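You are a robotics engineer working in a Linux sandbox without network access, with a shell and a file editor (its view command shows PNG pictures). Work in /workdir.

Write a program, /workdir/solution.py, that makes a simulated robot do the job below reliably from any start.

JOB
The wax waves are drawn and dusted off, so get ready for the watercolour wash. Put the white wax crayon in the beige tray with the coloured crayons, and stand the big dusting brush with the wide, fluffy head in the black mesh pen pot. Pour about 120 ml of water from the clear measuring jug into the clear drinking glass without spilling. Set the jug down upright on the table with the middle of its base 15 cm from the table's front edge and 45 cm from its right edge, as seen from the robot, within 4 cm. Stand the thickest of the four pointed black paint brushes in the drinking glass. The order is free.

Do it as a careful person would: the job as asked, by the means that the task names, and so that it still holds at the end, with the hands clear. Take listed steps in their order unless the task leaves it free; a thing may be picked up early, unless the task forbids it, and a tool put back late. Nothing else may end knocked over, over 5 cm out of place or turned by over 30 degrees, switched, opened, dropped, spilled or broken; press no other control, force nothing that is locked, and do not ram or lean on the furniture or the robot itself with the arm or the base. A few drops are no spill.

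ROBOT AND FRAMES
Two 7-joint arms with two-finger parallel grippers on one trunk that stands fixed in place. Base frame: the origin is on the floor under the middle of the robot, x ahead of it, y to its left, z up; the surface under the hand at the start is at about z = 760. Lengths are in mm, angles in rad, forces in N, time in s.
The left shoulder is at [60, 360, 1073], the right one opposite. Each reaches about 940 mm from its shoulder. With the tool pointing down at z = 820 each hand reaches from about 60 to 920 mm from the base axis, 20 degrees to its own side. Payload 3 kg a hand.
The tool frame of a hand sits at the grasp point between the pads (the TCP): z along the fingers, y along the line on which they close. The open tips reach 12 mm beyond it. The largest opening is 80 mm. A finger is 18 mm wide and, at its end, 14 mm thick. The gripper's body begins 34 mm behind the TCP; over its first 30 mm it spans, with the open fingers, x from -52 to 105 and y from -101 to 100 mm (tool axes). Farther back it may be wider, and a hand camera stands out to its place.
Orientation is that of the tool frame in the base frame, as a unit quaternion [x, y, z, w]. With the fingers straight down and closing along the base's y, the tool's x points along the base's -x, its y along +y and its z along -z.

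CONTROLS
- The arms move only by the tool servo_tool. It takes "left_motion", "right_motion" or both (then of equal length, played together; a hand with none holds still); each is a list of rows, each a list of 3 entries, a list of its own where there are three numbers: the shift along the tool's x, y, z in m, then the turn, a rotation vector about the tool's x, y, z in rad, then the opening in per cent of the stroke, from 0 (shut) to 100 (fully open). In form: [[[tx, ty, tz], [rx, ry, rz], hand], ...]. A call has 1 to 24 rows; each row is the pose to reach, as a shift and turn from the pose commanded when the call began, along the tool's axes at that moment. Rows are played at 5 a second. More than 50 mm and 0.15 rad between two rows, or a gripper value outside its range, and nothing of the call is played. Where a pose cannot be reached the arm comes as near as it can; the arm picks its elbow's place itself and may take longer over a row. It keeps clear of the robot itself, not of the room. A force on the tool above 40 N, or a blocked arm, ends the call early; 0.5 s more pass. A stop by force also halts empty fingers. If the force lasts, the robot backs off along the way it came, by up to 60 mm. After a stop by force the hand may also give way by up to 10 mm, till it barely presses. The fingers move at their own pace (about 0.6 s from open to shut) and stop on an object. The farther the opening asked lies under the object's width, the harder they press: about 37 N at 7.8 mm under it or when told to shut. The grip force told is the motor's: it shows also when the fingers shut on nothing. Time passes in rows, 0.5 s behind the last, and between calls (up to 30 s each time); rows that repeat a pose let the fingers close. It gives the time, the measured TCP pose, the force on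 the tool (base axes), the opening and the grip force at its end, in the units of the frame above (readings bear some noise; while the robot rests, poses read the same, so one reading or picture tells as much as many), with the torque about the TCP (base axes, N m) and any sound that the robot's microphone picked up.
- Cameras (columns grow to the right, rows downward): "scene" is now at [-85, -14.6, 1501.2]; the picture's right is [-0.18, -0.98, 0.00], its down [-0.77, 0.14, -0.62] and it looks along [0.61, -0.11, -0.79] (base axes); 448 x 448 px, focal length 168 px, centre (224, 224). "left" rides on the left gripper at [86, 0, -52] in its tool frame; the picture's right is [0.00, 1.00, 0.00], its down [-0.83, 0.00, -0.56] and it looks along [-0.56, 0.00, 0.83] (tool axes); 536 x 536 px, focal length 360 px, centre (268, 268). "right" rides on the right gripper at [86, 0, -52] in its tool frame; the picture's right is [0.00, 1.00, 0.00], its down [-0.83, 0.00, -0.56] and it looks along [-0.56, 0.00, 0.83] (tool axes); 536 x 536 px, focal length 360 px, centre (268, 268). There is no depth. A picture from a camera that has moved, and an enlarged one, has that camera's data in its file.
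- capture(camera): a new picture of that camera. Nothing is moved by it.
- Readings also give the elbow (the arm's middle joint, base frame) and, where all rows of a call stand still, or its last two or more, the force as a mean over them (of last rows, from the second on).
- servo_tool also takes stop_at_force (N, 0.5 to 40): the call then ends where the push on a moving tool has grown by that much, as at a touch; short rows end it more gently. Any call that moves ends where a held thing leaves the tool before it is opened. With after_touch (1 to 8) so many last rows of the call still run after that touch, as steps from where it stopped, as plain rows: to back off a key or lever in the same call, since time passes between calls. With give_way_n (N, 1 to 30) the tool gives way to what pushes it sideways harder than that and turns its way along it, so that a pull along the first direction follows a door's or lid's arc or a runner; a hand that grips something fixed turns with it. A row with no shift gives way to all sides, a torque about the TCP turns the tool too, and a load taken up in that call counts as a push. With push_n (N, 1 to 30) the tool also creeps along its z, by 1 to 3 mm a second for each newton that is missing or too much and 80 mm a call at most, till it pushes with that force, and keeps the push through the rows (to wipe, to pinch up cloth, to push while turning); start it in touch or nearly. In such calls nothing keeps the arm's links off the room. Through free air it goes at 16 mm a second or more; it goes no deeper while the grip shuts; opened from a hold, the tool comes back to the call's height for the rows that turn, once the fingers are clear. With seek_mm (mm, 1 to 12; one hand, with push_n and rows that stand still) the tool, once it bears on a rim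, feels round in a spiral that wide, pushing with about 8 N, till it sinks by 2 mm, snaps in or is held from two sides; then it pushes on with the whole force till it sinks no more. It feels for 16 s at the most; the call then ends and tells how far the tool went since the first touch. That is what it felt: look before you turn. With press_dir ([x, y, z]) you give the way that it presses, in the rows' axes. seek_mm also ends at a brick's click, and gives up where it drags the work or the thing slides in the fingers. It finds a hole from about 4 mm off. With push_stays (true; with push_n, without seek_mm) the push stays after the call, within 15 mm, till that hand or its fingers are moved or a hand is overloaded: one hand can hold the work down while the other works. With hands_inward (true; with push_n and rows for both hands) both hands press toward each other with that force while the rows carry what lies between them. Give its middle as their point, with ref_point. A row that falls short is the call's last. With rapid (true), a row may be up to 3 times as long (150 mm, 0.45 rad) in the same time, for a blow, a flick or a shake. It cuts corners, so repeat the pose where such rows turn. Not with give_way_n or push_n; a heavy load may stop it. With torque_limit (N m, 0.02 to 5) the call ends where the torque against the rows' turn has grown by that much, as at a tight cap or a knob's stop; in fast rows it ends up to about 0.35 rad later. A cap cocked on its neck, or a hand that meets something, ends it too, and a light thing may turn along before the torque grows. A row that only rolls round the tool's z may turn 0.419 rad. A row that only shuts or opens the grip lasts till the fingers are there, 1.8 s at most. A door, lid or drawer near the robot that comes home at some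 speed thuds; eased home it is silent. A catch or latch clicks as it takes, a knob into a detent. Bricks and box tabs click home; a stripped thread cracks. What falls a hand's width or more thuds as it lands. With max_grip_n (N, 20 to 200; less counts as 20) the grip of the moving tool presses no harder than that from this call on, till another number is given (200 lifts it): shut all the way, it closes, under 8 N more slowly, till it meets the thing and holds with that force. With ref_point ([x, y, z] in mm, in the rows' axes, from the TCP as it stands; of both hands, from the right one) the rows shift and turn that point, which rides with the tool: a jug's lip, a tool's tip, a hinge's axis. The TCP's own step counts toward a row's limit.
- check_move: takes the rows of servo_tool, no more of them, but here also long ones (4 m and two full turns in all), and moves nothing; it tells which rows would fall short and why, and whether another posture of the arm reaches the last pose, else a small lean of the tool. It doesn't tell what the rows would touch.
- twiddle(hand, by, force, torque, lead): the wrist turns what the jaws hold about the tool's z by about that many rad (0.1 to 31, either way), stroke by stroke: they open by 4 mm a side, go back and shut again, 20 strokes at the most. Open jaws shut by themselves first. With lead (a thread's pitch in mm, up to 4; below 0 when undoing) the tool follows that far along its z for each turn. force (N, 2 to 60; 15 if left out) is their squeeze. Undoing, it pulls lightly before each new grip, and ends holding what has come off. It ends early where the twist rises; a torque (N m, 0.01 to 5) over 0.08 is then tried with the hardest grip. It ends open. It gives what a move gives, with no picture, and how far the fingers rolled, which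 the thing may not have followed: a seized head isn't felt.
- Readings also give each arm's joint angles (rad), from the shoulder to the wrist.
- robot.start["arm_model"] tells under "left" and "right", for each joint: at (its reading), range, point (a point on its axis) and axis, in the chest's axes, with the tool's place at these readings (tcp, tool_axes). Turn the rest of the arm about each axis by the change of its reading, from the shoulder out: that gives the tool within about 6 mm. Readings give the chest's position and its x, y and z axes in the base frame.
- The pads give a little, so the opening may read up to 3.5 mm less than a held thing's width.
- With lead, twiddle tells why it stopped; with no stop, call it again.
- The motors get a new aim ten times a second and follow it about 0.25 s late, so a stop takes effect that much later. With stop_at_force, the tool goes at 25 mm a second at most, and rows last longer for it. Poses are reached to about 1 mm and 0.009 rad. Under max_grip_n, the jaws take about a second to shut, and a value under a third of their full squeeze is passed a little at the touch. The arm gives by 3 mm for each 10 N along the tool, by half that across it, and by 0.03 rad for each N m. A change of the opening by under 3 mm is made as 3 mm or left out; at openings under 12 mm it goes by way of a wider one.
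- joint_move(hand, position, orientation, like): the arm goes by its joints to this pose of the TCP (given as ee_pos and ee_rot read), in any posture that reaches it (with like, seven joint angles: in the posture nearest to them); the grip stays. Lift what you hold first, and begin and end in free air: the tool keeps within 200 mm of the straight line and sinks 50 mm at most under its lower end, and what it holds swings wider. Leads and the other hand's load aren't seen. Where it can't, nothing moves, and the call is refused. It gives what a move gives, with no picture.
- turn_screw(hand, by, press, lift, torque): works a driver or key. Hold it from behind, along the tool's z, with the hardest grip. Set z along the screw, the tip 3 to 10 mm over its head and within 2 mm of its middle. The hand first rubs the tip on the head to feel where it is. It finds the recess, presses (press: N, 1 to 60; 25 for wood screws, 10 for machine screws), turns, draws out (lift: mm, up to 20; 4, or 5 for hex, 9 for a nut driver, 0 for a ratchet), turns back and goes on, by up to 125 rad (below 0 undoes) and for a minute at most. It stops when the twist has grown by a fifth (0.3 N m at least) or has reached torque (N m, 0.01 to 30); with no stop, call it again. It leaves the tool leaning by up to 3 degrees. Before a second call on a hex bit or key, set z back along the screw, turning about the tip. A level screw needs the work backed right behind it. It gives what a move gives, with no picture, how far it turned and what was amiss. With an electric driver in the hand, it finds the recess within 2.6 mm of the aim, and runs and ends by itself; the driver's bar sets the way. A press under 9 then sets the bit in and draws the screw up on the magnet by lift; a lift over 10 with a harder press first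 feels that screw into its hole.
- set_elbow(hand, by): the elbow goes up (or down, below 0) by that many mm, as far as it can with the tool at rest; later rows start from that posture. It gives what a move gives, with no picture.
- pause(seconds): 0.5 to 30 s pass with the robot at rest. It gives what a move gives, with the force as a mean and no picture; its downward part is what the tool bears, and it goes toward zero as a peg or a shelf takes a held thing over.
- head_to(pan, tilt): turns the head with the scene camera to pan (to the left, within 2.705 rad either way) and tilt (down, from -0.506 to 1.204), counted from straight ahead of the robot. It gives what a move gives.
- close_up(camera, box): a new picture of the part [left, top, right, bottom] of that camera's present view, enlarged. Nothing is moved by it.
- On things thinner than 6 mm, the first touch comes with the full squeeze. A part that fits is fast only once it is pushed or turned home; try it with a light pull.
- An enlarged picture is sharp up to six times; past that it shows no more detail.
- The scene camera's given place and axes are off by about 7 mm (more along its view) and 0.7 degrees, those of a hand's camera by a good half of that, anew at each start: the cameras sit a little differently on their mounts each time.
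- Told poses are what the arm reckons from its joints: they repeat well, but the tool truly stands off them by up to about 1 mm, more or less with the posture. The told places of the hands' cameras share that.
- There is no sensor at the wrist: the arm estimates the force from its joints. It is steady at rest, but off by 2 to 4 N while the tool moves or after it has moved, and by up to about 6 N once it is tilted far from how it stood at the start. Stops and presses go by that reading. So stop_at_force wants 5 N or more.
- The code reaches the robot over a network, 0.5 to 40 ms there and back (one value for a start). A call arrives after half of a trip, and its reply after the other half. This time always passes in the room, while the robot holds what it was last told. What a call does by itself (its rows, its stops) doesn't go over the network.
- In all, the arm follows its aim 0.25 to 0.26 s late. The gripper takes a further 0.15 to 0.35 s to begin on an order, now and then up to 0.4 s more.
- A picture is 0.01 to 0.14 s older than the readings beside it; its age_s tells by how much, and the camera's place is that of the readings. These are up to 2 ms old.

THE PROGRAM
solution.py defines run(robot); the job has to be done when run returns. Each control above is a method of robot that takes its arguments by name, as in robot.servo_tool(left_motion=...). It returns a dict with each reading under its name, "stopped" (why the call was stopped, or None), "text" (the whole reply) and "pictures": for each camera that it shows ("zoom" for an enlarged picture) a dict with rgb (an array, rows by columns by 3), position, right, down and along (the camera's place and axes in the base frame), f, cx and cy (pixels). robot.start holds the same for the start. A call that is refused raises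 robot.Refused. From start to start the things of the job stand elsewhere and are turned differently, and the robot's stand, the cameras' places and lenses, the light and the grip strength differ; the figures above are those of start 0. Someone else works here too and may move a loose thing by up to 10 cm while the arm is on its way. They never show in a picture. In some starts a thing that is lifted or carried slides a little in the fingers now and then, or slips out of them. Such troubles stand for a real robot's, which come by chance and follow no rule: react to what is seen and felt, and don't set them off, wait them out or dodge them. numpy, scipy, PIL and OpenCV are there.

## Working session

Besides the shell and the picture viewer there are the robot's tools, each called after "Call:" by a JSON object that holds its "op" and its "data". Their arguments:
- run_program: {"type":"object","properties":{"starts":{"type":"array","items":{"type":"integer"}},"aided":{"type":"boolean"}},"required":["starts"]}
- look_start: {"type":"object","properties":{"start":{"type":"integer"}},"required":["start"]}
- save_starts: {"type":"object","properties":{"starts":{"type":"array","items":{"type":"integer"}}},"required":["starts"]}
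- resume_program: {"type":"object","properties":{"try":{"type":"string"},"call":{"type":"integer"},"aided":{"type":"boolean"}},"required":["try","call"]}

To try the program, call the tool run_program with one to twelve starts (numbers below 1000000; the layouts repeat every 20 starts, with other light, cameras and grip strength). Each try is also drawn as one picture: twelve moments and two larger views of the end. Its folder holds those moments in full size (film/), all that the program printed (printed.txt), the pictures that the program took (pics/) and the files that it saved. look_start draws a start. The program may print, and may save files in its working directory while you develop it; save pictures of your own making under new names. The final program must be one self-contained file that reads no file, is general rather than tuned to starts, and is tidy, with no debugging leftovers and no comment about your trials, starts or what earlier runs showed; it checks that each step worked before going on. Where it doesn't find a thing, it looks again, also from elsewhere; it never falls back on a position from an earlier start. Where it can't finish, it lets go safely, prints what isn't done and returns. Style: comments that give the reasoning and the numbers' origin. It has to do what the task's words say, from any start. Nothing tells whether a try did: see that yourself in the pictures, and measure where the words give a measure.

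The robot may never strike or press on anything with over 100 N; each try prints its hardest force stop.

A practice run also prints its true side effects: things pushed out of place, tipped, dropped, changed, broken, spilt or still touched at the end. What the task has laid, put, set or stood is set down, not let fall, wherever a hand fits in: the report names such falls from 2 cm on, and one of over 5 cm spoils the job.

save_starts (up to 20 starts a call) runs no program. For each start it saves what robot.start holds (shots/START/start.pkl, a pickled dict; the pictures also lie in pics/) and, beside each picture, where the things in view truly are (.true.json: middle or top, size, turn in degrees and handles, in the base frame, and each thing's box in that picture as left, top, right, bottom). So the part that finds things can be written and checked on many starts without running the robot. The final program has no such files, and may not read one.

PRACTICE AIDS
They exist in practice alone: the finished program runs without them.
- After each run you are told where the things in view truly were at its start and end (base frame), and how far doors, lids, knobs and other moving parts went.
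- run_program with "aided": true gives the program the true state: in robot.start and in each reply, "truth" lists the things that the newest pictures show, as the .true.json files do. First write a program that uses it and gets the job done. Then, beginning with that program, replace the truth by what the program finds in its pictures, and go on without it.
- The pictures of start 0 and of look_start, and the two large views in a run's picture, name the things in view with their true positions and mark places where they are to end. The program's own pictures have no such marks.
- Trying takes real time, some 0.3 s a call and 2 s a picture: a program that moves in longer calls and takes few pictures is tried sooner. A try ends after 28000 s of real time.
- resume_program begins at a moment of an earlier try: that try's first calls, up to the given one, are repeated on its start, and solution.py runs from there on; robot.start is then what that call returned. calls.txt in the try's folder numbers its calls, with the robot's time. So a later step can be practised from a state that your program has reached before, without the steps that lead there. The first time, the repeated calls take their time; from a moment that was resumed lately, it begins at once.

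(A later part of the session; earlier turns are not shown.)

```bash
cd /workdir; ls; wc -l src/*.py; awk 'length>120' src/*.py; cat dev/mk.sh
```

```text
__pycache__
dev
pics
runs
shots
solution.py
src
start0
   159 src/a_geometry.py
   332 src/b_vision.py
   133 src/c_things.py
    98 src/d_table.py
    41 src/e_water.py
   188 src/f_arm.py
   248 src/g_bench.py
   791 src/h_jobs.py
  1990 total
#!/bin/bash
cd /workdir; cat src/[a-z]_*.py > solution.py
if [ "$1" != final ]; then cat dev/debug.py >> solution.py; for f in "$@"; do cat dev/$f >> solution.py; done; fi
python -m py_compile solution.py && wc -l solution.py
```

```bash
cd /workdir; cat src/a_geometry.py src/b_vision.py
```

```text
"""Get a craft table ready for a watercolour wash with a two-armed robot.

The white crayon goes into its tray, the dusting brush into the pen pot, 120 ml of
water from the jug into the glass, the jug to its place, the thick brush into the glass.

Every thing is found by fitting a small model of its outline and colours to the
pictures. It is looked at again just before the hand gets there, and once more
afterwards. While one hand holds something, the camera of the other watches it.

Units are mm, rad and N. A pose is a 4 x 4 matrix, in the base frame unless said
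otherwise. The sizes of the things were measured in enlarged pictures. A match runs
from 0 to about 1. Grasps, ways and camera places are ranked by costs: about 1 for a
slight drawback, 5 for a grave one, and infinite for what will not do.
"""
import copy
import functools
import itertools
from dataclasses import dataclass, field, replace

import cv2
import numpy as np
from scipy.optimize import least_squares
from scipy.spatial import cKDTree
from scipy.spatial.transform import Rotation

TABLE = 760.0  # height of the table top
DEG = np.pi / 180
X, Y, Z = np.eye(3)


# ------------------------------------------------------------------ geometry

def unit(v):
    return v / np.maximum(np.linalg.norm(v, axis=-1, keepdims=True), 1e-9)


def heading(angle):
    """The level unit vector(s) at this azimuth."""
    return np.stack([np.cos(angle), np.sin(angle), np.zeros_like(angle, float)], -1)


def azimuth(v):
    return float(np.arctan2(v[1], v[0]))


def nearest_turn(angle, to=0.0):
    """The same direction as angle, within half a turn of another one."""
    return to + (angle - to + np.pi) % (2 * np.pi) - np.pi


def frame(at=(0, 0, 0), axes=None):
    pose = np.eye(4)
    pose[:3, 3] = at
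    if axes is not None:
        pose[:3, :3] = axes
    return pose


def turn(rotation_vector):
    return frame(axes=cv2.Rodrigues(np.asarray(rotation_vector, float))[0])


def rotation_of(pose):
    return Rotation.from_matrix(pose[:3, :3]).as_rotvec()


def inverse(pose):
    return frame(-pose[:3, :3].T @ pose[:3, 3], pose[:3, :3].T)


def place(pose):
    return pose[..., :3, 3]


def raised(pose, height):
    return frame(Z * height) @ pose


def carried(pose, points):
    """Points of a thing's own frame, for one pose or a stack of poses."""
    return points @ np.swapaxes(pose[..., :3, :3], -1, -2) + pose[..., None, :3, 3]


def apart(a, b):
    """Distance and angle between two poses."""
    return np.linalg.norm(place(a) - place(b)), np.linalg.norm(rotation_of(inverse(a) @ b))


def ramp(value, low, high):
    return np.clip((value - low) / (high - low), 0, 1)


def balls_along(a, b, radius, spacing=None):
    """A rod from a to b as rows of x, y, z and radius."""
    a, b = np.asarray(a, float), np.asarray(b, float)
    count = int(np.ceil(np.linalg.norm(b - a) / (spacing or radius))) + 1
    return np.column_stack([np.linspace(a, b, count), np.full(count, float(radius))])


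def balls_at(pose, balls):
    centres = carried(pose, balls[:, :3])
    return np.concatenate([centres, np.broadcast_to(balls[:, 3:], (*centres.shape[:-1], 1))], -1)


def gap(balls, obstacles):
    """The least free distance between a set of balls, or each of a stack of sets, and the obstacles."""
    distance, index = cKDTree(obstacles[:, :3]).query(balls[..., :3], k=3)
    return ((distance - obstacles[index, 3]).min(-1) - balls[..., 3]).min(-1)


def lowest(balls):
    """The height of their underside over the table."""
    return (balls[..., 2] - balls[..., 3]).min(-1) - TABLE


# ------------------------------------------------------------------ the hand's shape

SIDE = {"left": 1, "right": -1}
CAMERA = frame([86, 0, -52]) @ turn(-34.16 * DEG * Y) @ turn(90 * DEG * Z)  # in the tool frame, as the robot tells it
DOWN = turn(np.pi * X)  # the fingers straight down, the tool's x along x
WRIST = 207  # from the TCP back to the level of the wrist's joints


def finger_balls(opening):
    """The fingers are 18 x 14 mm at the tip and twice as thick at the root."""
    return np.array([[x, side * (opening / 2 + out), z, r]
                     for side in (-1, 1) for x in (-3, 3)
                     for z, out, r in ((4, 6, 7.5), (-4, 6.5, 7.5), (-16, 14, 10), (-27, 19, 12))])


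# The gripper's flat body, the wrist, the camera on its stalk, and the block on the other side.
PALM_BALLS = np.vstack([*(balls_along([0, -81, z], [0, 81, z], 23) for z in (-54, -72, -90)),
                        balls_along([0, 0, -140], [0, 0, -WRIST - 30], 52, 30),
                        balls_along([30, 0, -100], [80, 0, -80], 20), [[97, 0, -66, 27]],
                        balls_along([-38, 0, -56], [-38, 0, -74], 19)])


def hand_balls(*openings):
    return np.vstack([*map(finger_balls, openings), PALM_BALLS])


def tip_height(pose):
    """Of the finger tips' lower corners over the table; they reach 12 mm past the TCP and 9 mm to its sides."""
    return pose[2, 3] + 12 * pose[2, 2] - 9 * abs(pose[2, 0]) - TABLE


def swing_and_yaw(pose):
    """Split a tool pose's turn into a yaw with the fingers straight down, and a swing from there."""
    axis = np.cross(-Z, pose[:3, 2])
    swing = unit(axis) * np.arctan2(np.linalg.norm(axis), -pose[2, 2])
    return swing, azimuth((turn(-swing) @ pose)[:3, 0])


def looking_at(target, distance, bearing, elevation):
    """The tool pose that puts the hand's camera at this bearing and elevation from a point."""
    outward = heading(bearing) * np.cos(elevation) + Z * np.sin(elevation)
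    right = heading(bearing - np.pi / 2)
    return frame(target + outward * distance,
                 np.column_stack([right, np.cross(right, outward), -outward])) @ inverse(CAMERA)


# ------------------------------------------------------------------ pictures

# The grey levels over which each colourless feature sets in. The table top stays under
# about 110, steel is mostly over 120 and paper over 160.
GREYS = {"white": (70, 125), "black": (160, 90), "bare": (135, 110), "grey": (-1, 0)}
FAR = 3000.0  # deeper than anything that is looked for


def blurred(image, sigma):
    return cv2.GaussianBlur(image, (0, 0), sigma)


def cast_of(picture):
    """The factors by which a camera tints and dims red, green and blue, from a picture of the whole table.

    Table, wall and robot are colourless and fill most of it; paper, the lightest twentieth, should reach 200.
    """
    pixels = blurred(np.float32(picture["rgb"]), 1).reshape(-1, 3) + 1
    greys = pixels.mean(1, keepdims=True)
    return np.median(pixels / greys, 0) * np.clip(np.percentile(greys, 95) / 200, 0.4, 1)


class View:
    """A picture without its cast, the camera that took it, and the maps that models are scored on."""

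    def __init__(self, picture, cast, mount, robot_balls):
        self.rgb = np.float32(np.minimum(picture["rgb"] / cast, 255 / cast.max()))  # what is overexposed stays white
        self.told = frame(picture["position"],
                          np.column_stack([picture[k] for k in ("right", "down", "along")]))
        self.mount = mount  # how the camera sits off its told place; shared by its views
        self.f = picture["f"]
        self.centre = np.array([picture["cx"], picture["cy"]]) - 0.5
        self.robot_balls = robot_balls
        self.clear_to = self.robot_depths()

    def robot_depths(self):
        """For each pixel, the depth at which the robot is in the way."""
        depths = np.full(self.rgb.shape[:2], FAR, np.float32)
        for pixel, depth, radius in sorted(zip(*self.project(self.robot_balls[:, :3]), self.robot_balls[:, 3]),
                                           key=lambda ball: -ball[1]):
            if depth > 1.5 * radius:
                cv2.circle(depths, tuple(map(int, pixel)), int(1.2 * self.f * radius / depth), depth, -1)
        return depths

    def camera(self):
        return self.told @ frame(self.mount[:3]) @ turn(self.mount[3:])

    def project(self, points):
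        camera = self.camera()
        local = (points - place(camera)) @ camera[:3, :3]
        return self.centre + self.f * local[..., :2] / np.maximum(local[..., 2:], 1e-3), local[..., 2]

    def sees(self, pixels, depths):
        return ((depths > 0) & (sample(self.clear_to, pixels) > depths)).astype(np.float32)

    def on_table(self, pixels):
        camera = self.camera()
        rays = np.column_stack([(pixels - self.centre) / self.f, np.ones(len(pixels))]) @ camera[:3, :3].T
        return place(camera) + rays * (TABLE - camera[2, 3]) / rays[:, 2:]

    def scale(self, point):
        """Pixels to the mm at this point."""
        return self.f / np.linalg.norm(point - place(self.told))

    def map(self, kind, sigma=0.0):
        """A feature map, smoothed by about sigma pixels."""
        return self.smoothed(kind, max(0, int(round(2 * np.log2(max(sigma, 0.5) / 0.5)))))

    @functools.lru_cache(maxsize=72)
    def smoothed(self, kind, level):
        return blurred(self.map(kind), 0.5 * 2 ** (level / 2)) if level else self.feature(kind).astype(np.float32)

    def feature(self, kind):
        if kind == "edge":
            return edge_field(self.map("tone"))
        if kind.startswith("not "):
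            return 1 - self.map(kind[4:])
        if kind == "busy":
            return np.minimum(1, np.linalg.norm(self.map("edge"), axis=-1))
        if kind == "relief":  # lighter or darker than the surroundings, whatever the exposure
            logs = 2 * np.log(self.map("tone") + 20)
            return logs - blurred(logs, 25)
        if kind == "tone":  # the root evens out grain and contrast between dark and light parts
            return 16 * np.sqrt(self.rgb.mean(-1))
        r, g, b = cv2.split(blurred(self.rgb, 0.6))
        grey = (r + g + b) / 3
        if kind in GREYS:
            return ramp(grey, *GREYS[kind]) * ramp(np.ptp([r, g, b], axis=0) / (grey + 15), 0.38, 0.26)
        excess = {"warm": r - b, "green": g - np.maximum(r, b), "blue": b - np.maximum(r, g)}[kind]
        return ramp(excess / (grey + 15), 0.2, 0.5)  # the light tints grey things by less


def edge_field(tone):
    """Edge direction as (cos 2a, sin 2a), with a length that saturates at 1.

    Saturation lets the faint outline of glass count as much as black on white, and
    the doubled angle makes both flanks of a thin line add up.
    """
    smooth = blurred(tone, 0.7)
    gx, gy = (cv2.Scharr(smooth, cv2.CV_32F, dx, 1 - dx) / 32 for dx in (1, 0))
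    energy = gx * gx + gy * gy
    floor = 1.0 + 12 * np.percentile(energy[::3, ::3], 35)  # well above the grain
    return np.dstack([gx * gx - gy * gy, 2 * gx * gy]) / (0.5 * energy + 0.5 * blurred(energy, 2) + floor)[..., None]


def sample(image, pixels):
    """The image at a 2-D array of pixel positions; 0 outside."""
    return cv2.remap(image, np.clip(pixels, -9, 9999).astype(np.float32), None, cv2.INTER_LINEAR)


def table_grid(low, high, step, height=0.0):
    xs, ys = (np.arange(a, b, step) for a, b in zip(low, high))
    return np.dstack([*np.meshgrid(xs, ys, indexing="ij"), np.full((len(xs), len(ys)), TABLE + height)])


# ------------------------------------------------------------------ models and their fit

@dataclass
class Part:
    """Points of a thing that show one feature: an edge, a colour or a contrast."""
    kind: str
    points: np.ndarray
    tangents: np.ndarray = None  # of an edge
    spin: int = None             # of a round body: its axis, about which the points turn to the camera
    weight: float = 1.0
    cover: float = 1.0           # the mean over the points that makes a perfect match
    signs: np.ndarray = 1.0      # of a contrast: +1 at the lighter points, -1 at the darker ones


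def ring(radius, height, weight=1.0, count=48):
    angles = np.arange(count) * 2 * np.pi / count
    radii = radius(angles) if callable(radius) else np.full(count, radius)
    points = heading(angles) * radii[:, None] + Z * height
    return Part("edge", points, unit(np.roll(points, 1, 0) - np.roll(points, -1, 0)), weight=weight)


def lines(ends, spacing=5.0, weight=1.0):
    runs = [balls_along(a, b, spacing)[:, :3] for a, b in ends]
    return Part("edge", np.vstack(runs), np.vstack([np.tile(unit(r[-1] - r[0]), (len(r), 1)) for r in runs]),
                weight=weight)


def flanks(profile, start, end, axis=X, weight=0.5):
    """The two outlines of a round body; the profile lists places on the axis with their radii."""
    along = np.linspace(start, end, 12)
    radii = np.interp(along, *np.transpose(profile))
    return [Part("edge", np.outer(along, axis) + np.outer(radii, side * Y), np.tile(axis, (12, 1)),
                 int(axis.argmax()), weight) for side in (1, -1)]


def patch(kind, xs, ys=(0,), height=0.0, weight=1.0):
    return Part(kind, np.array([[x, y, height] for x in xs for y in ys], float), weight=weight)


def contrast(light, dark, ys, height):
    """So many places along a stick are at least a third lighter than as many others."""
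    signs = np.repeat([1, -1], len(dark) * len(ys))
    return replace(patch("relief", (*light, *dark), ys, height), cover=0.15, signs=signs)


def response(view, kind, points, tangents, sigma):
    """How well the view shows the feature at each point, and whether it sees the point."""
    pixels, depths = view.project(points)
    seen = view.sees(pixels, depths)
    if not seen.any():
        return seen, seen
    value = sample(view.map(kind, sigma), pixels)
    if kind == "edge":
        u, v = np.moveaxis(unit(view.project(points + tangents)[0] - pixels), -1, 0)
        value = value[..., 0] * (v * v - u * u) - value[..., 1] * 2 * u * v
    return value * seen, seen


def mean_of_seen(part, total, count):
    """What is out of sight scores between a match and a miss."""
    doubt = 0.3 * np.maximum(1 - count, 0)
    return (total + doubt * part.cover * (0.2 if part.kind == "edge" else 0.4)) / (count + doubt)


def joint_score(parts, means):
    """A geometric mean, so that one strong part cannot stand in for a missing one."""
    logs = [part.weight * np.log(np.clip(mean / part.cover, 0, 1) + (0.08 if part.kind == "edge" else 0.03))
            for part, mean in zip(parts, means)]
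    return np.exp(sum(logs) / sum(part.weight for part in parts))


def facing(poses, axis, view):
    """The poses, spun about their x (0) or z (2) till y lies across the view; and how far it is side-on."""
    spun, along = poses.copy(), poses[:, :3, axis]
    aside = np.cross(unit(place(view.told) - place(poses)), along)
    spun[:, :3, 1] = unit(aside)
    spun[:, :3, 2 - axis] = np.cross(along, unit(aside))
    return spun, ramp(np.linalg.norm(aside, axis=-1), 0.2, 0.3)


def part_score(part, views, poses, blur):
    total = count = 0
    for view in views:
        spun, side_on = (poses, 1.0) if part.spin is None else facing(poses, part.spin, view)
        points = carried(spun, part.points)
        tangents = None if part.tangents is None else part.tangents @ np.swapaxes(spun[:, :3, :3], 1, 2)
        value, seen = response(view, part.kind, points, tangents, blur * view.scale(points[0, 0]))
        if part.kind == "relief":  # half a contrast tells nothing
            side_on = side_on * seen.min(1)
        total, count = total + (value * part.signs).mean(1) * side_on, count + seen.mean(1) * side_on
    return mean_of_seen(part, total, count)


def score(parts, views, poses, blur=0.6):
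    return np.concatenate([joint_score(parts, [part_score(part, views, batch, blur) for part in parts])
                           for batch in np.array_split(poses, 1 + len(poses) // 500)])


def in_sight(parts, view, pose):
    """The parts of which the view sees at least half, without those that tell what lies beside the thing."""
    return [part for part in parts if not part.kind.startswith("not ")
            and view.sees(*view.project(carried(pose, part.points)[None])).mean() >= 0.5]


def fit(parts, views, pose, shifts, turns, pivot=None, blurs=(2.0, 1.2, 0.6)):
    """The best pose near a guess, and its score, by the cross-entropy method.

    shifts and turns tell how far the guess may be off along and about the pivot's axes.
    """
    pivot = frame(place(pose)) if pivot is None else pivot
    spread = np.array([*shifts, *turns], float)
    free = np.flatnonzero(spread)
    count = 12 * len(free) ** 2

    def poses_for(steps):
        full = np.zeros((len(steps), 6))
        full[:, free] = steps * spread[free]
        moves = np.tile(np.eye(4), (len(steps), 1, 1))
        moves[:, :3, :3], moves[:, :3, 3] = Rotation.from_rotvec(full[:, 3:]).as_matrix(), full[:, :3]
        return pivot @ moves @ inverse(pivot) @ pose

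    rng = np.random.default_rng(0)
    mean, covariance = np.zeros(len(free)), np.eye(len(free))
    for blur in np.repeat(blurs, max(3, len(free) - 1)):
        steps = rng.multivariate_normal(mean, covariance, count)
        merit = np.log(score(parts, views, poses_for(steps), blur))
        merit -= 0.01 * (steps ** 2).sum(1)  # what the views cannot tell stays as it was guessed
        best = steps[np.argsort(-merit)[:count // 6]]
        covariance = 0.2 * covariance + 0.8 * (best - mean).T @ (best - mean) / len(best)
        mean = best.mean(0)
    found = poses_for(mean[None])
    return found[0], float(score(parts, views, found)[0])


def best_fit(parts, views, poses, count, shifts, turns, pivot=None, weights=1.0):
    """Of many poses, refine so many likely ones that differ by over 8 mm; the best of them and its score."""
    points = carried(poses, np.vstack([part.points[[0, -1]] for part in parts]))
    weights = np.broadcast_to(weights, len(poses))
    likely, found = score(parts, views, poses, 2.5) * weights, []
    for _ in range(count):
        index = likely.argmax()
        pose, match = fit(parts, views, poses[index], shifts, turns, poses[index] if pivot is None else pivot)
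        found.append((pose, match, match * weights[index]))
        likely[np.linalg.norm(points - points[index], axis=-1).max(1) < 8] = 0
    return max(found, key=lambda entry: entry[2])[:2]


def sweep(thing, views, low, high, others, count):
    """Likely poses of a thing that rests on the table, from trying every place and turn."""
    step, pad = 3.0, 42  # the pad, in cells, is half the length of the longest thing
    low, high = np.asarray(low, float), np.asarray(high, float)
    layers = {}

    def layer(part, height, tangent=None):
        """The mean of the views on a level plane."""
        key = part.kind, 4 * round(height / 4), tangent
        if key not in layers:
            grid = table_grid(low - pad * step, high + pad * step, step, key[1])
            middle = grid[len(grid) // 2].mean(0)
            pairs = [response(view, part.kind, grid, None if tangent is None else heading(tangent),
                              (1 if tangent is None else 2) * view.scale(middle)) for view in views]
            layers[key] = mean_of_seen(part, *np.sum(pairs, 0, np.float32))
        return layers[key]

    def shifted(image, point):
        i, j = np.round(point[:2] / step).astype(int) + pad
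        return image[i:i + image.shape[0] - 2 * pad, j:j + image.shape[1] - 2 * pad]

    def part_map(part, pose):
        points = carried(pose, part.points) - Z * TABLE
        if part.kind != "edge":
            shares = np.full(len(points), part.signs / len(points), np.float32)
            return sum(share * shifted(layer(part, p[2]), p) for p, share in zip(points, shares))
        tangents = part.tangents @ pose[:3, :3].T
        angles = 2 * np.arctan2(tangents[:, 1], tangents[:, 0]).astype(np.float32)
        return sum(np.cos(a) * shifted(layer(part, p[2], 0.0), p) + np.sin(a) * shifted(layer(part, p[2], 45 * DEG), p)
                   for p, a in zip(points, angles)) / len(points)

    parts = [part for part in thing.parts if part.spin != 2]  # upright flanks lie in no level plane
    yaws = np.arange(thing.yaw_steps) * 2 * np.pi / thing.yaw_steps
    best = which = 0
    for index, yaw in enumerate(yaws):
        scores = joint_score(parts, [part_map(part, thing.resting(0, 0, yaw)) for part in parts])
        best, which = np.maximum(best, scores), np.where(scores > best, index, which)
    poses = []
    while len(poses) < count and best.max() > 0:
        i, j = np.unravel_index(best.argmax(), best.shape)
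        cv2.circle(best, (int(j), int(i)), 4, 0, -1)
        pose = thing.resting(low[0] + i * step, low[1] + j * step, yaws[which[i, j]])
        if not any(thing.coincides(pose, other) for other in others):
            poses.append(pose)
    return poses


def settle(thing, views, pose):
    """Refine the place and turn of a thing at rest."""
    return fit(thing.parts, views, thing.resting_under(pose),
               (3, 3, 0), (0, 0, 0 if thing.yaw_steps == 1 else np.pi / thing.yaw_steps))


def search(thing, views, low, high, others):
    """The best match for a thing in a part of the table that no other thing explains, and its score."""
    matches = [settle(thing, views, pose) for pose in sweep(thing, views, low, high, others, 8)]
    return max(matches, key=lambda match: match[1], default=(None, 0.0))


def fit_perch(thing, views):
    """Find how high and how steeply a stick lies near its place, from the views of two sides."""
    around = place(thing.pose)[:2]
    poses = [pose @ turn(pitch * DEG * Y) for lift in range(0, 41, 8) for pose in sweep(
        replace(thing, perch=frame(lift * Z)), views, around - 40, around + 40, [], 2) for pitch in range(-15, 16, 3)]
    pose, match = best_fit(thing.parts, views, np.array(poses), 4, (3, 2, 3), (0, 2 * DEG, 2 * DEG))
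    if match >= 0.9 * thing.least_score:  # the clutter under it spoils its outline
        thing.perch = thing.perch @ inverse(thing.resting_under(pose)) @ pose
        thing.pose = pose
```

```bash
cd /workdir; cat src/c_things.py src/d_table.py src/e_water.py src/f_arm.py
```

```text
# ------------------------------------------------------------------ the things

@dataclass(eq=False)
class Thing:
    """A vessel has its origin under its base; a stick at its middle, with x toward its head."""
    name: str
    parts: list
    balls: np.ndarray        # its bulk, to keep clear of
    yaw_steps: int           # turns to try in a search; 1 for a round thing
    least_score: float       # a match under this is something else
    rest: np.ndarray = field(default_factory=frame)  # how it lies on the table
    profile: tuple = ()      # places along its axis, with the radius there (inside, of a cup)
    pose: np.ndarray = None  # where it was last seen
    fallen: bool = False     # it was dropped or knocked, and may lie anyhow
    perch: np.ndarray = field(default_factory=frame)  # how something under it lifts and tilts it

    def resting(self, x, y, yaw):
        return frame([x, y, TABLE]) @ turn(yaw * Z) @ self.rest @ self.perch

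    def resting_under(self, pose):
        return self.resting(*place(pose)[:2], azimuth(pose[:3, 0]))

    def leeway(self):
        """How far from its last place it may be: someone moves things by up to 100 mm, and what falls rolls on."""
        return 260 if self.fallen else 130

    def height(self):
        """Of its top over the table, as it stands now."""
        return (balls_at(self.pose, self.balls) @ [0, 0, 1, 1]).max() - TABLE

    def distance(self, point):
        """Of its middle from a point, as seen from above."""
        return np.linalg.norm((place(self.pose) - point)[:2])

    def shift(self, pose_a, pose_b):
        """How far any part of it moves from one pose to the other."""
        return np.linalg.norm(carried(pose_a, self.balls[:, :3]) - carried(pose_b, self.balls[:, :3]), axis=1).max()

    def radius(self, along):
        return np.interp(along, *np.transpose(self.profile))

    def coincides(self, pose, other):
        """Whether most of this thing, at that pose, would lie in the other's place."""
        taken = cv2.convexHull(balls_at(other.pose, other.balls)[:, :2].astype(np.float32))
        points = balls_at(pose, self.balls)[::1 + len(self.balls) // 24, :2]
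        return np.mean([cv2.pointPolygonTest(taken, tuple(map(float, p)), True) > -8 for p in points]) > 0.5


def wall_balls(base_radius, rim_radius, height):
    return np.array([[*(heading(a) * (np.interp(z, [0, height], [base_radius, rim_radius]) - 4) + Z * z), 5]
                     for z in np.linspace(5, height - 4, int(height / 12)) for a in np.arange(0, 360, 12) * DEG])


def stick(name, profile, parts, yaw_steps, least_score, rest):
    along = np.arange(profile[0][0], profile[-1][0], 5.0)
    balls = np.column_stack([np.outer(along, X), np.interp(along, *np.transpose(profile))])
    return Thing(name, [replace(part, spin=0) for part in parts], balls, yaw_steps, least_score, rest, profile)


def across(profile, places, weight=1.0):
    """Short edges across the top of a stick, where its colour changes."""
    radii = np.interp(places, *np.transpose(profile))
    return lines([([s, -0.6 * r, 0.8 * r], [s, 0.6 * r, 0.8 * r]) for s, r in zip(places, radii)], 2.0, weight)


def make_glass():
    parts = [ring(38.7, 91.5, 1.5), ring(33, 12), *flanks([(0, 35.5), (92, 39.5)], 15, 85, Z, 0.3)]
    return Thing("glass", parts, wall_balls(36, 40, 92), 1, 0.45, profile=((12, 33), (92, 37)))


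def make_pot():
    parts = [ring(40.5, 97, 1.5), ring(37.5, 97), ring(39, 3), *flanks([(0, 39.5), (98, 39.5)], 15, 85, Z, 0.3),
             Part("black", ring(39, 97).points, weight=0.5), patch("black", (-20, 0, 20), (-20, 0, 20), 4, 0.5)]
    return Thing("pen pot", parts, wall_balls(40, 41, 98), 1, 0.58, profile=((4, 38), (98, 37.5)))


JUG_LIP = np.array([-72.0, 0, 145])  # the jug's x points to its handle


def make_jug():
    def rim(angles):
        return np.interp(np.abs(angles - np.pi), np.array([0, 6, 20, 32]) * DEG, [71, 69.5, 61.5, 59])

    handle = lines([([63, y, 136], [92, y, 136]) for y in (-11, 11)] + [([100, -8, 122], [100, 8, 122])])
    parts = [ring(rim, 144.5, 3, 72), handle, *flanks([(0, 51), (145, 59.5)], 15, 125, Z, 0.4)]
    balls = np.vstack([wall_balls(51, 60, 145), balls_along([65, 0, 132], [92, 0, 130], 13),
                       balls_along([93, 0, 125], [93, 0, 38], 13), [[-65, 0, 139, 8]]])
    return Thing("jug", parts, balls, 60, 0.45)


def make_tray():
    corners = [[74 * a, 51.5 * b, 18] for a, b in ((1, 1), (1, -1), (-1, -1), (-1, 1))]
    body = (-14, -7, 0, 7, 14)  # the coloured crayons lie side by side in the half toward -x
    sides = list(zip(corners, corners[1:] + corners[:1]))
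    parts = [*(lines([ends], 8.0, 0.7) for ends in sides),
             patch("green", (-18,), body, 8, 0.2), patch("blue", (-29.5,), body, 8, 0.2),
             patch("warm", (-41, -52.5, -64), body, 8), patch("not black", (10, 35, 60), (-30, 0, 30), 2, 0.5)]
    balls = np.vstack([*(balls_along(*np.subtract(ends, drop * Z), 2, 5) for ends in sides for drop in (5, 12)),
                       *(balls_along([x, -42, 6], [x, 42, 6], 4.5, 7) for x in np.linspace(-18, -64, 5))])
    return Thing("tray", parts, balls, 72, 0.68)


def make_crayon():
    """White on white paper: it is known by the two black bands on its wrapper."""
    profile = ((-44, 4.2), (33, 4.2), (44, 1.5))
    top = (-2.4, -0.8, 0.8, 2.4)
    back, front = (-35, -33, -28, -26), (14, 16, 21, 23)
    parts = [contrast((-42, -41, -40, -39), back, top, 3), contrast((-22, -21, -20, -19), back, top, 3),
             contrast((7, 8, 9, 10), front, top, 3), contrast((28, 30, 32, 34), front, top, 3),
             patch("white", (-41, -20, -12, 2, 9, 30, 34), (-2, 2), 3, 2), patch("grey", range(-40, 41, 5), (0,), 3, 2),
             *(patch("not busy", range(-40, 41, 10), (side,), -3) for side in (-16, 16)),
             *flanks(profile, -42, 34), across(profile, [-36, -29, 12.5, 19.5])]
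    return stick("white crayon", profile, parts, 60, 0.83, frame(Z * 7))


def make_duster():
    profile = ((-100, 3.2), (-50, 7.3), (-20, 9.6), (0, 10), (24, 8.4), (60, 7), (90, 17), (102, 6))
    parts = [patch("warm", (67, 74), (-4, 4), 4), patch("warm", (82, 90), (-10, 0, 10)),
             patch("white", (36, 42, 48, 54), (-2, 2), 5), patch("black", range(-90, 20, 10), weight=1.5),
             *flanks(profile, -95, 20), *flanks(profile, 26, 85), across(profile, [24, 60], 0.3)]
    return stick("dusting brush", profile, parts, 90, 0.76, frame(Z * 10) @ turn(-3 * DEG * Y))


def make_paint_brush():
    """Only the thickest of the pointed brushes fills this outline: 12 mm wide, with a 34 mm head."""
    profile = ((-116, 2), (-50, 4.8), (-10, 5.9), (35, 5.5), (78, 4.3), (92, 5.9), (114, 0.5))
    parts = [patch("warm", (83, 93, 104)), patch("warm", (89, 96), (-3.5, 3.5)),
             patch("white", (47, 55, 63, 71), (0,), 4), patch("black", range(-90, 30, 10), weight=1.5),
             patch("not warm", (80, 90, 100), (-11, 11)),
             *flanks(profile, -105, 28), *flanks(profile, 36, 98), across(profile, [35, 78], 0.3)]
    return stick("thick paint brush", profile, parts, 120, 0.78, frame(Z * 6))


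# ------------------------------------------------------------------ the table and the cameras' mounts

def find_corner(views):
    """The table's front right corner as a pose: x along the right edge, y along the front one."""
    def side(direction, inward, length):
        run = np.outer(np.arange(30, length, 15.0), direction)
        return [lines([(run[0], run[-1])], 10.0),
                Part("bare", np.vstack([run + inward * d for d in (10, 40, 100)])),
                Part("not bare", np.vstack([run - inward * d for d in (10, 20)]))]

    def best_of(parts, places):
        poses = np.array([frame([x, y, TABLE]) for x, y in places])
        return poses[score(parts, views, poses, 4.0).argmax()]

    # One edge after the other, over all places at which a table can be worked on from this stand.
    front, right = side(Y, X, 800), side(X, Y, 400)
    x = place(best_of(front, [(x, -500) for x in range(120, 520, 3)]))[0]
    guess = best_of(right, [(x, y) for y in range(-1100, -400, 3)])
    return fit(front + right, views, guess, (4, 4, 0), (0, 0, 0.5 * DEG), blurs=(4, 2, 1.5))


def table_matches(views, corner):
    """Pairs of pixels at which two views show the same blotch of the table top."""
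    step, half, reach = 2.0, 14, 12  # mm a cell; half a patch and the search range, in cells
    grid = table_grid(place(corner)[:2] - 10, [place(corner)[0] + 480, 500], step)
    inside = (grid[..., :2] > place(corner)[:2] + 15).all(-1)
    flats = []
    for view in views:
        pixels, depths = view.project(grid)
        tone = sample(view.map("tone", view.scale(grid.mean((0, 1)))), pixels)
        smooth = np.abs(blurred(tone, 0.8) - blurred(tone, 2.5)) < 5  # sharp detail is a thing, off the plane
        usable = inside & smooth & (view.sees(pixels, depths) * sample(view.map("bare", 2), pixels) > 0.6)
        usable = cv2.erode(usable.astype(np.float32), np.ones((5, 5)))
        local_mean = blurred(tone * usable, 6) / (blurred(usable, 6) + 1e-3)
        flats.append((blurred((tone - local_mean) * usable, 1), cv2.blur(usable, (2 * half, 2 * half)) > 0.95))
    matches = []
    for (a, (image_a, ok_a)), (b, (image_b, ok_b)) in itertools.combinations(zip(views, flats), 2):
        pairs, wide = [], half + reach
        for i, j in itertools.product(*(range(wide, n - wide, half) for n in inside.shape)):
            if not (ok_a[i, j] and ok_b[i, j]):
                continue
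            alike = cv2.matchTemplate(image_b[i - wide:i + wide + 1, j - wide:j + wide + 1],
                                      image_a[i - half:i + half + 1, j - half:j + half + 1], cv2.TM_CCOEFF_NORMED)
            u, v = np.unravel_index(alike.argmax(), alike.shape)
            if alike[u, v] > 0.7 and 0 < u < 2 * reach and 0 < v < 2 * reach:
                peak = [k + (c[0] - c[2]) / (2 * (c[0] - 2 * c[1] + c[2]) - 1e-9) - reach
                        for k, c in ((u, alike[u - 1:u + 2, v]), (v, alike[u, v - 1:v + 2]))]
                pairs.append((grid[i, j], grid[i, j] + step * np.array([*peak, 0])))
        if pairs:
            here, there = map(np.array, zip(*pairs))
            matches.append((a, a.project(here)[0], b, b.project(there)[0]))
    return matches


# The edges of an open finger that its camera sees, and a point in each finger, in the tool frame.
FINGER_EDGES = np.array([[[9, 52.5, 8.4], [9, 39, 8.4]], [[9, 52.6, 8], [9, 52.6, -6]], [[9, 47.7, 8], [9, 47.7, -6]],
                         [[9, 46.9, -6.3], [-9, 47.3, -5.8]], [[-9, 47.3, -5.8], [-9, 39.3, -5.6]],
                         [[-9, 39.3, -5.6], [-9, 39.3, 0.5]], [[-9, 46.9, -6.5], [-9, 52.4, -16.4]]])
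FINGER_POINTS = np.outer([47, -47], Y)


def sight_fingers(views):
    """One of a hand's views, put into its tool frame, and the pixels at which FINGER_POINTS show."""
    views = [copy.copy(view) for view in views]
    for view in views:
        view.told, view.clear_to = CAMERA, np.full_like(view.clear_to, FAR)
    parts = [lines(FINGER_EDGES * [1, side, 1], 1.0) for side in (1, -1)]
    poses = np.array([frame(CAMERA[:3, :3] @ shift)
                      for shift in itertools.product(range(-11, 12), range(-11, 12), np.arange(-18, 19, 1.5))])
    guess = poses[score(parts, views, poses).argmax()]
    pose, _ = fit(parts, views, guess, (0.7, 0.7, 1), (0, 0, 0.4 * DEG), CAMERA, (0.5, 0.3, 0.15))
    return views[0], views[0].project(carried(pose, FINGER_POINTS))[0]


def calibrate(mounts, views, corner):
    """Correct the hand cameras' mounts till the fingers show where they are and all views agree on the table."""
    spread = np.tile([4, 4, 5] + [0.4 * DEG] * 3, len(mounts))  # as the robot's description gives it
    by_hand = [[view for view in views if view.mount is mount] for mount in mounts]
    fingers = [sight_fingers(own) for own in by_hand if own]

    def misfit(values, matches):
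        for mount, value in zip(mounts, np.split(values * spread, len(mounts))):
            mount[:] = value
        gaps = np.vstack([(view.project(FINGER_POINTS)[0] - pixels) / 1.5 for view, pixels in fingers]
                         + [(a.on_table(here) - b.on_table(there))[:, :2] for a, here, b, there in matches])
        on_table = gaps[2 * len(fingers):]
        on_table /= (1 + (on_table ** 2).sum(1, keepdims=True)) ** 0.35  # false matches count for little
        return np.concatenate([gaps.ravel(), values])

    values = np.zeros(len(spread))
    for with_table in (False, True, True):  # each round brings more matches within reach of the next
        matches = table_matches(views, corner) if with_table else []
        values = least_squares(misfit, values, args=(matches,), max_nfev=25).x
        misfit(values, matches)
        for view in views:
            view.clear_to = view.robot_depths()


# ------------------------------------------------------------------ the water in the glass

def volume_at(glass, level):
    """Millilitres in the glass, a cone's frustum, when the water stands this high over the table."""
    floor = glass.profile[0][0]
    if level is None or level < floor:
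        return 0.0
    a, b = glass.radius(floor), glass.radius(level)
    return np.pi * (level - floor) * (a * a + a * b + b * b) / 3000


def changed_level(glass, before, now):
    """The level at which the glass's far wall stops looking different from an earlier picture.

    Both views are from the same place, a little above the rim. The wall's middle is left
    out, since the near rim crosses it and mirrors the water. None if nothing differs.
    """
    levels, around = np.arange(2, 85, 0.5), np.outer([-1, 1], range(24, 57, 2)).ravel() * DEG
    away = azimuth(place(glass.pose) - place(now.told))
    axis = place(glass.pose) + levels[:, None, None] * Z
    wall = axis + heading(away + around) * glass.radius(levels)[:, None, None]
    beside = axis + np.outer([-60, -55, -50, 50, 55, 60], heading(away + np.pi / 2))
    (old, new), (old_beside, new_beside) = (
        [sample(view.map("tone", 0.5 * view.scale(axis[0])), view.project(points)[0]) for view in (before, now)]
        for points in (wall, beside))
    exposure = np.median(new_beside / np.maximum(old_beside, 1))
    drift = new_beside / exposure - old_beside
    limit = 3 + 2 * np.median(np.abs(drift[4:] - drift[:-4]))  # grain differs within 2 mm; moving shadows do not
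    changed = ramp(np.abs(new / exposure - old), 0.7 * limit, 1.5 * limit)
    band = np.cumsum(changed.mean(1) - 0.55)
    band -= np.minimum.accumulate(band)  # peaks at the top of the longest band of changed rows
    return levels[band.argmax()] - 2 if band.max() > 1.5 else None  # ripples and blur reach 2 mm over the level


def calm_level(glass, view, rough):
    """Still water draws a fine line round the glass; find it, near the rough level if there is one."""
    levels = np.arange(16, 85, 0.25) if rough is None else rough + np.arange(-3, 5, 0.25)
    marks = [part_score(ring(glass.radius(level), level), [view], glass.pose[None], 0.4)[0] for level in levels]
    return levels[np.argmax(marks)] if max(marks) > 0.22 else rough  # the glass's own edges match less


# ------------------------------------------------------------------ the arms

MOST_ROWS = 24  # in one call


class Trouble(Exception):
    """A step did not go as planned."""


class Lost(Trouble):
    """A thing is nowhere to be seen, so that it is no use to try again at once."""


class Kinematics:
    """An arm's model, to rank many poses at once; check_move then has the last word."""

    def __init__(self, model, chest, side):
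        self.side = side
        self.at, self.limits = np.array(model["at"]), np.array(model["range"])
        self.limits[3, 0], self.limits[5, 0] = 0.5, 0.1  # short of a stretched elbow or wrist
        self.points = carried(chest, np.array(model["point"]))
        self.axes = unit(np.array(model["axis"])) @ chest[:3, :3].T
        self.tool = chest @ frame(model["tcp"], np.transpose(model["tool_axes"]))
        self.pedestal = balls_along(self.points[0] - 330 * Z, self.points[0] + 50 * Z, 90, 50)

    def forward(self, joints):
        """Tool poses, and the point and axis of every joint, for rows of joint angles."""
        pose, points, axes = np.tile(np.eye(4), (len(joints), 1, 1)), [], []
        for point, axis, angles in zip(self.points, self.axes, (joints - self.at).T):
            points.append(pose[:, :3, :3] @ point + place(pose))
            axes.append(pose[:, :3, :3] @ axis)
            link = np.tile(np.eye(4), (len(joints), 1, 1))
            link[:, :3, :3] = Rotation.from_rotvec(np.outer(angles, axis)).as_matrix()
            link[:, :3, 3] = point - link[:, :3, :3] @ point
            pose = pose @ link
        return pose @ self.tool, np.stack(points, 1), np.stack(axes, 1)

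    def bearing(self, pose):
        """Of the wrist from the shoulder."""
        return azimuth(place(pose) - WRIST * pose[:3, 2] - self.points[0])

    def solve(self, poses):
        """Joint angles with the elbow straight up, by damped least squares; and how far they stay from their limits."""
        joints = np.array([[-self.side * self.bearing(pose), 0.2, 0, 1.8, 0, 1.2,
                            self.side * (swing_and_yaw(pose)[1] - self.bearing(pose) - np.pi)] for pose in poses])
        lever = 200.0  # mm that weigh as much as a radian
        for _ in range(18):
            tools, points, axes = self.forward(joints)
            twist = Rotation.from_matrix(poses[:, :3, :3] @ np.swapaxes(tools[:, :3, :3], 1, 2)).as_rotvec()
            error = np.hstack([(place(poses) - place(tools)) / lever, twist])
            slopes = np.concatenate([np.cross(axes, place(tools)[:, None] - points) / lever, axes], -1)
            slopes[:, 2] = 0  # the third joint would swing the elbow aside
            step = np.linalg.solve(slopes @ np.swapaxes(slopes, 1, 2) + 0.003 * np.eye(7),
                                   slopes @ error[..., None])[..., 0]
            joints += step / np.maximum(1, np.abs(step).max(1, keepdims=True) / 0.35)
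        joints[:, 6] = nearest_turn(joints[:, 6], self.limits[6].mean())
        leeway = [1, 1, 1, 3, 1, 1, 1]  # a nearly folded elbow still works well
        margin = np.minimum(joints - self.limits[:, 0], (self.limits[:, 1] - joints) * leeway).min(1)
        return joints, np.where(np.abs(error).max(1) < 0.01, margin, -1.0)

    def forearm_balls(self, joints):
        """From the elbow to the wrist; the links are about 150 mm thick at their joints."""
        points = self.forward(joints)[1]
        centres = np.linspace(points[:, 3], points[:, 5], 8, axis=1)
        return np.concatenate([centres, np.full((len(joints), 8, 1), 75.0)], -1)

    def upper_balls(self, joints):
        points = self.forward(joints[None])[1][0]
        return np.vstack([self.pedestal, balls_along(points[0], points[3], 80, 50)])


def eased(count):
    """Shares of a way, one a row, with a gentle start and end; no step is over 1 / count."""
    steps = np.concatenate([[0.4], np.ones(int(np.ceil(count))), [0.4]]) if count > 1 else np.ones(1)
    return np.cumsum(steps) / steps.sum()


def straight(start, goal, step, spin=0.1):
    """Rows from one pose to another, at most step mm and spin rad apart."""
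    distance, angle = apart(start, goal)
    twist = rotation_of(inverse(start) @ goal)
    return [frame((place(goal) - place(start)) * share) @ start @ turn(twist * share)
            for share in eased(max(distance / step, angle / spin))]


class Hand:
    """One arm with its gripper and camera."""

    def __init__(self, robot, name, readings):
        self.robot, self.name, self.readings = robot, name, readings
        chest = frame(readings["chest position"], np.transpose(readings["chest axes"]))
        self.arm = Kinematics(robot.start["arm_model"][name], chest, SIDE[name])
        self.other = None
        self.mount = np.zeros(6)
        self.cast = cast_of(robot.start["pictures"][name])
        self.asked_opening = self.opening()
        self.load = None  # the thing that it holds
        self.held = None  # that thing's pose in the tool frame
        self.width = None  # the opening at which the fingers met it

    def pose(self):
        return frame(self.readings[self.name + "_ee_pos"],
                     Rotation.from_quat(self.readings[self.name + "_ee_rot"]).as_matrix())

    def joints(self):
        return np.array(self.readings[self.name + "_joint angles"])

    def opening(self):
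        return self.readings[self.name + "_opening"]

    def shape(self):
        """The hand and its load, in the tool frame."""
        balls = hand_balls(self.opening())
        return balls if self.load is None else np.vstack([balls, balls_at(self.held, self.load.balls)])

    def body(self):
        """The whole arm as it stands."""
        return np.vstack([balls_at(self.pose(), hand_balls(self.opening())),
                          self.arm.forearm_balls(self.joints()[None])[0], self.arm.upper_balls(self.joints())])

    def look(self, point=None, reach=None):
        """A picture; given a point, one enlarged to so many mm around it."""
        if point is None:
            picture = self.robot.capture(camera=self.name)["pictures"][self.name]
        else:
            lens = self.robot.start["pictures"][self.name]
            local = carried(inverse(self.pose() @ CAMERA), point[None])[0]
            half = int(min(lens["cx"], lens["f"] * reach / local[2]))
            u, v = map(int, np.clip(lens["cx"] + lens["f"] * local[:2] / local[2], half, 2 * lens["cx"] - half))
            picture = self.robot.close_up(camera=self.name,
                                          box=[u - half, v - half, u + half, v + half])["pictures"]["zoom"]
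        fingers = balls_at(self.pose(), finger_balls(self.opening()))
        return View(picture, self.cast, self.mount, np.vstack([fingers, self.arm.pedestal, self.other.body()]))

    def rows(self, poses):
        """The poses as servo_tool and check_move take them; 1 per cent of the stroke is 0.8 mm."""
        percent, rows, twist = float(np.clip(self.asked_opening / 0.8, 0, 100)), [], np.zeros(3)
        for step in inverse(self.pose()) @ np.array(poses):
            short = rotation_of(step)  # past half a turn, the way round has to stay that of the last row
            twist = min((short, short - 2 * np.pi * unit(short)), key=lambda way: np.linalg.norm(way - twist))
            rows.append([(place(step) / 1000).tolist(), twist.tolist(), percent])
        return {self.name + "_motion": rows}

    def can_follow(self, poses, then=()):
        """Ask the robot whether the arm can go this way, and on through a few more poses."""
        picks = np.unique(np.linspace(0, len(poses) - 1, MOST_ROWS - len(then)).round().astype(int))
        reply = self.robot.check_move(**self.rows([poses[k] for k in picks] + list(then)))
        return not any("would fall short" in key for key in reply)

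    def follow(self, poses, **options):
        """Play the rows. Returns whether they ran to their end, which only a touch that was asked for prevents."""
        for first in range(0, len(poses), MOST_ROWS):
            rows = poses[first:first + MOST_ROWS]
            self.readings.update(self.robot.servo_tool(**self.rows(rows), **options))
            if self.load is not None and self.opening() < 0.5 * self.width - 1:
                thing, self.load = self.load, None
                thing.pose, thing.fallen = thing.resting_under(self.pose() @ self.held), True
                raise Trouble(f"the {thing.name} slipped out of the fingers")
            if self.readings["stopped"]:
                if "stop_at_force" in options:
                    return False
                raise Trouble(f"the {self.name} arm was stopped: {self.readings['stopped']}")
            distance, angle = apart(self.pose(), rows[-1])
            if distance > 8 or angle > 0.06:  # far more than a load bends the arm
                raise Trouble(f"the {self.name} arm fell short")
        return True

    def move(self, goal, step=30.0):
        self.follow(straight(self.pose(), goal, step))

    def feel_toward(self, goal, step=5.0):
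        """Go slowly till the goal or a touch, and return how far off the goal still is.

        The force reading wanders by some 4 N, so a stop is a touch only when it comes again at the same place.
        """
        left = np.inf
        while not self.follow(straight(self.pose(), goal, step), stop_at_force=6.0):
            before, left = left, apart(self.pose(), goal)[0]
            if before - left < 2.0 or left < 1.0:
                return left
        return 0.0

    def set_opening(self, opening):
        if abs(opening - self.asked_opening) > 1:
            self.asked_opening = opening
            self.follow([self.pose()] * 5)  # the fingers need up to a second
```

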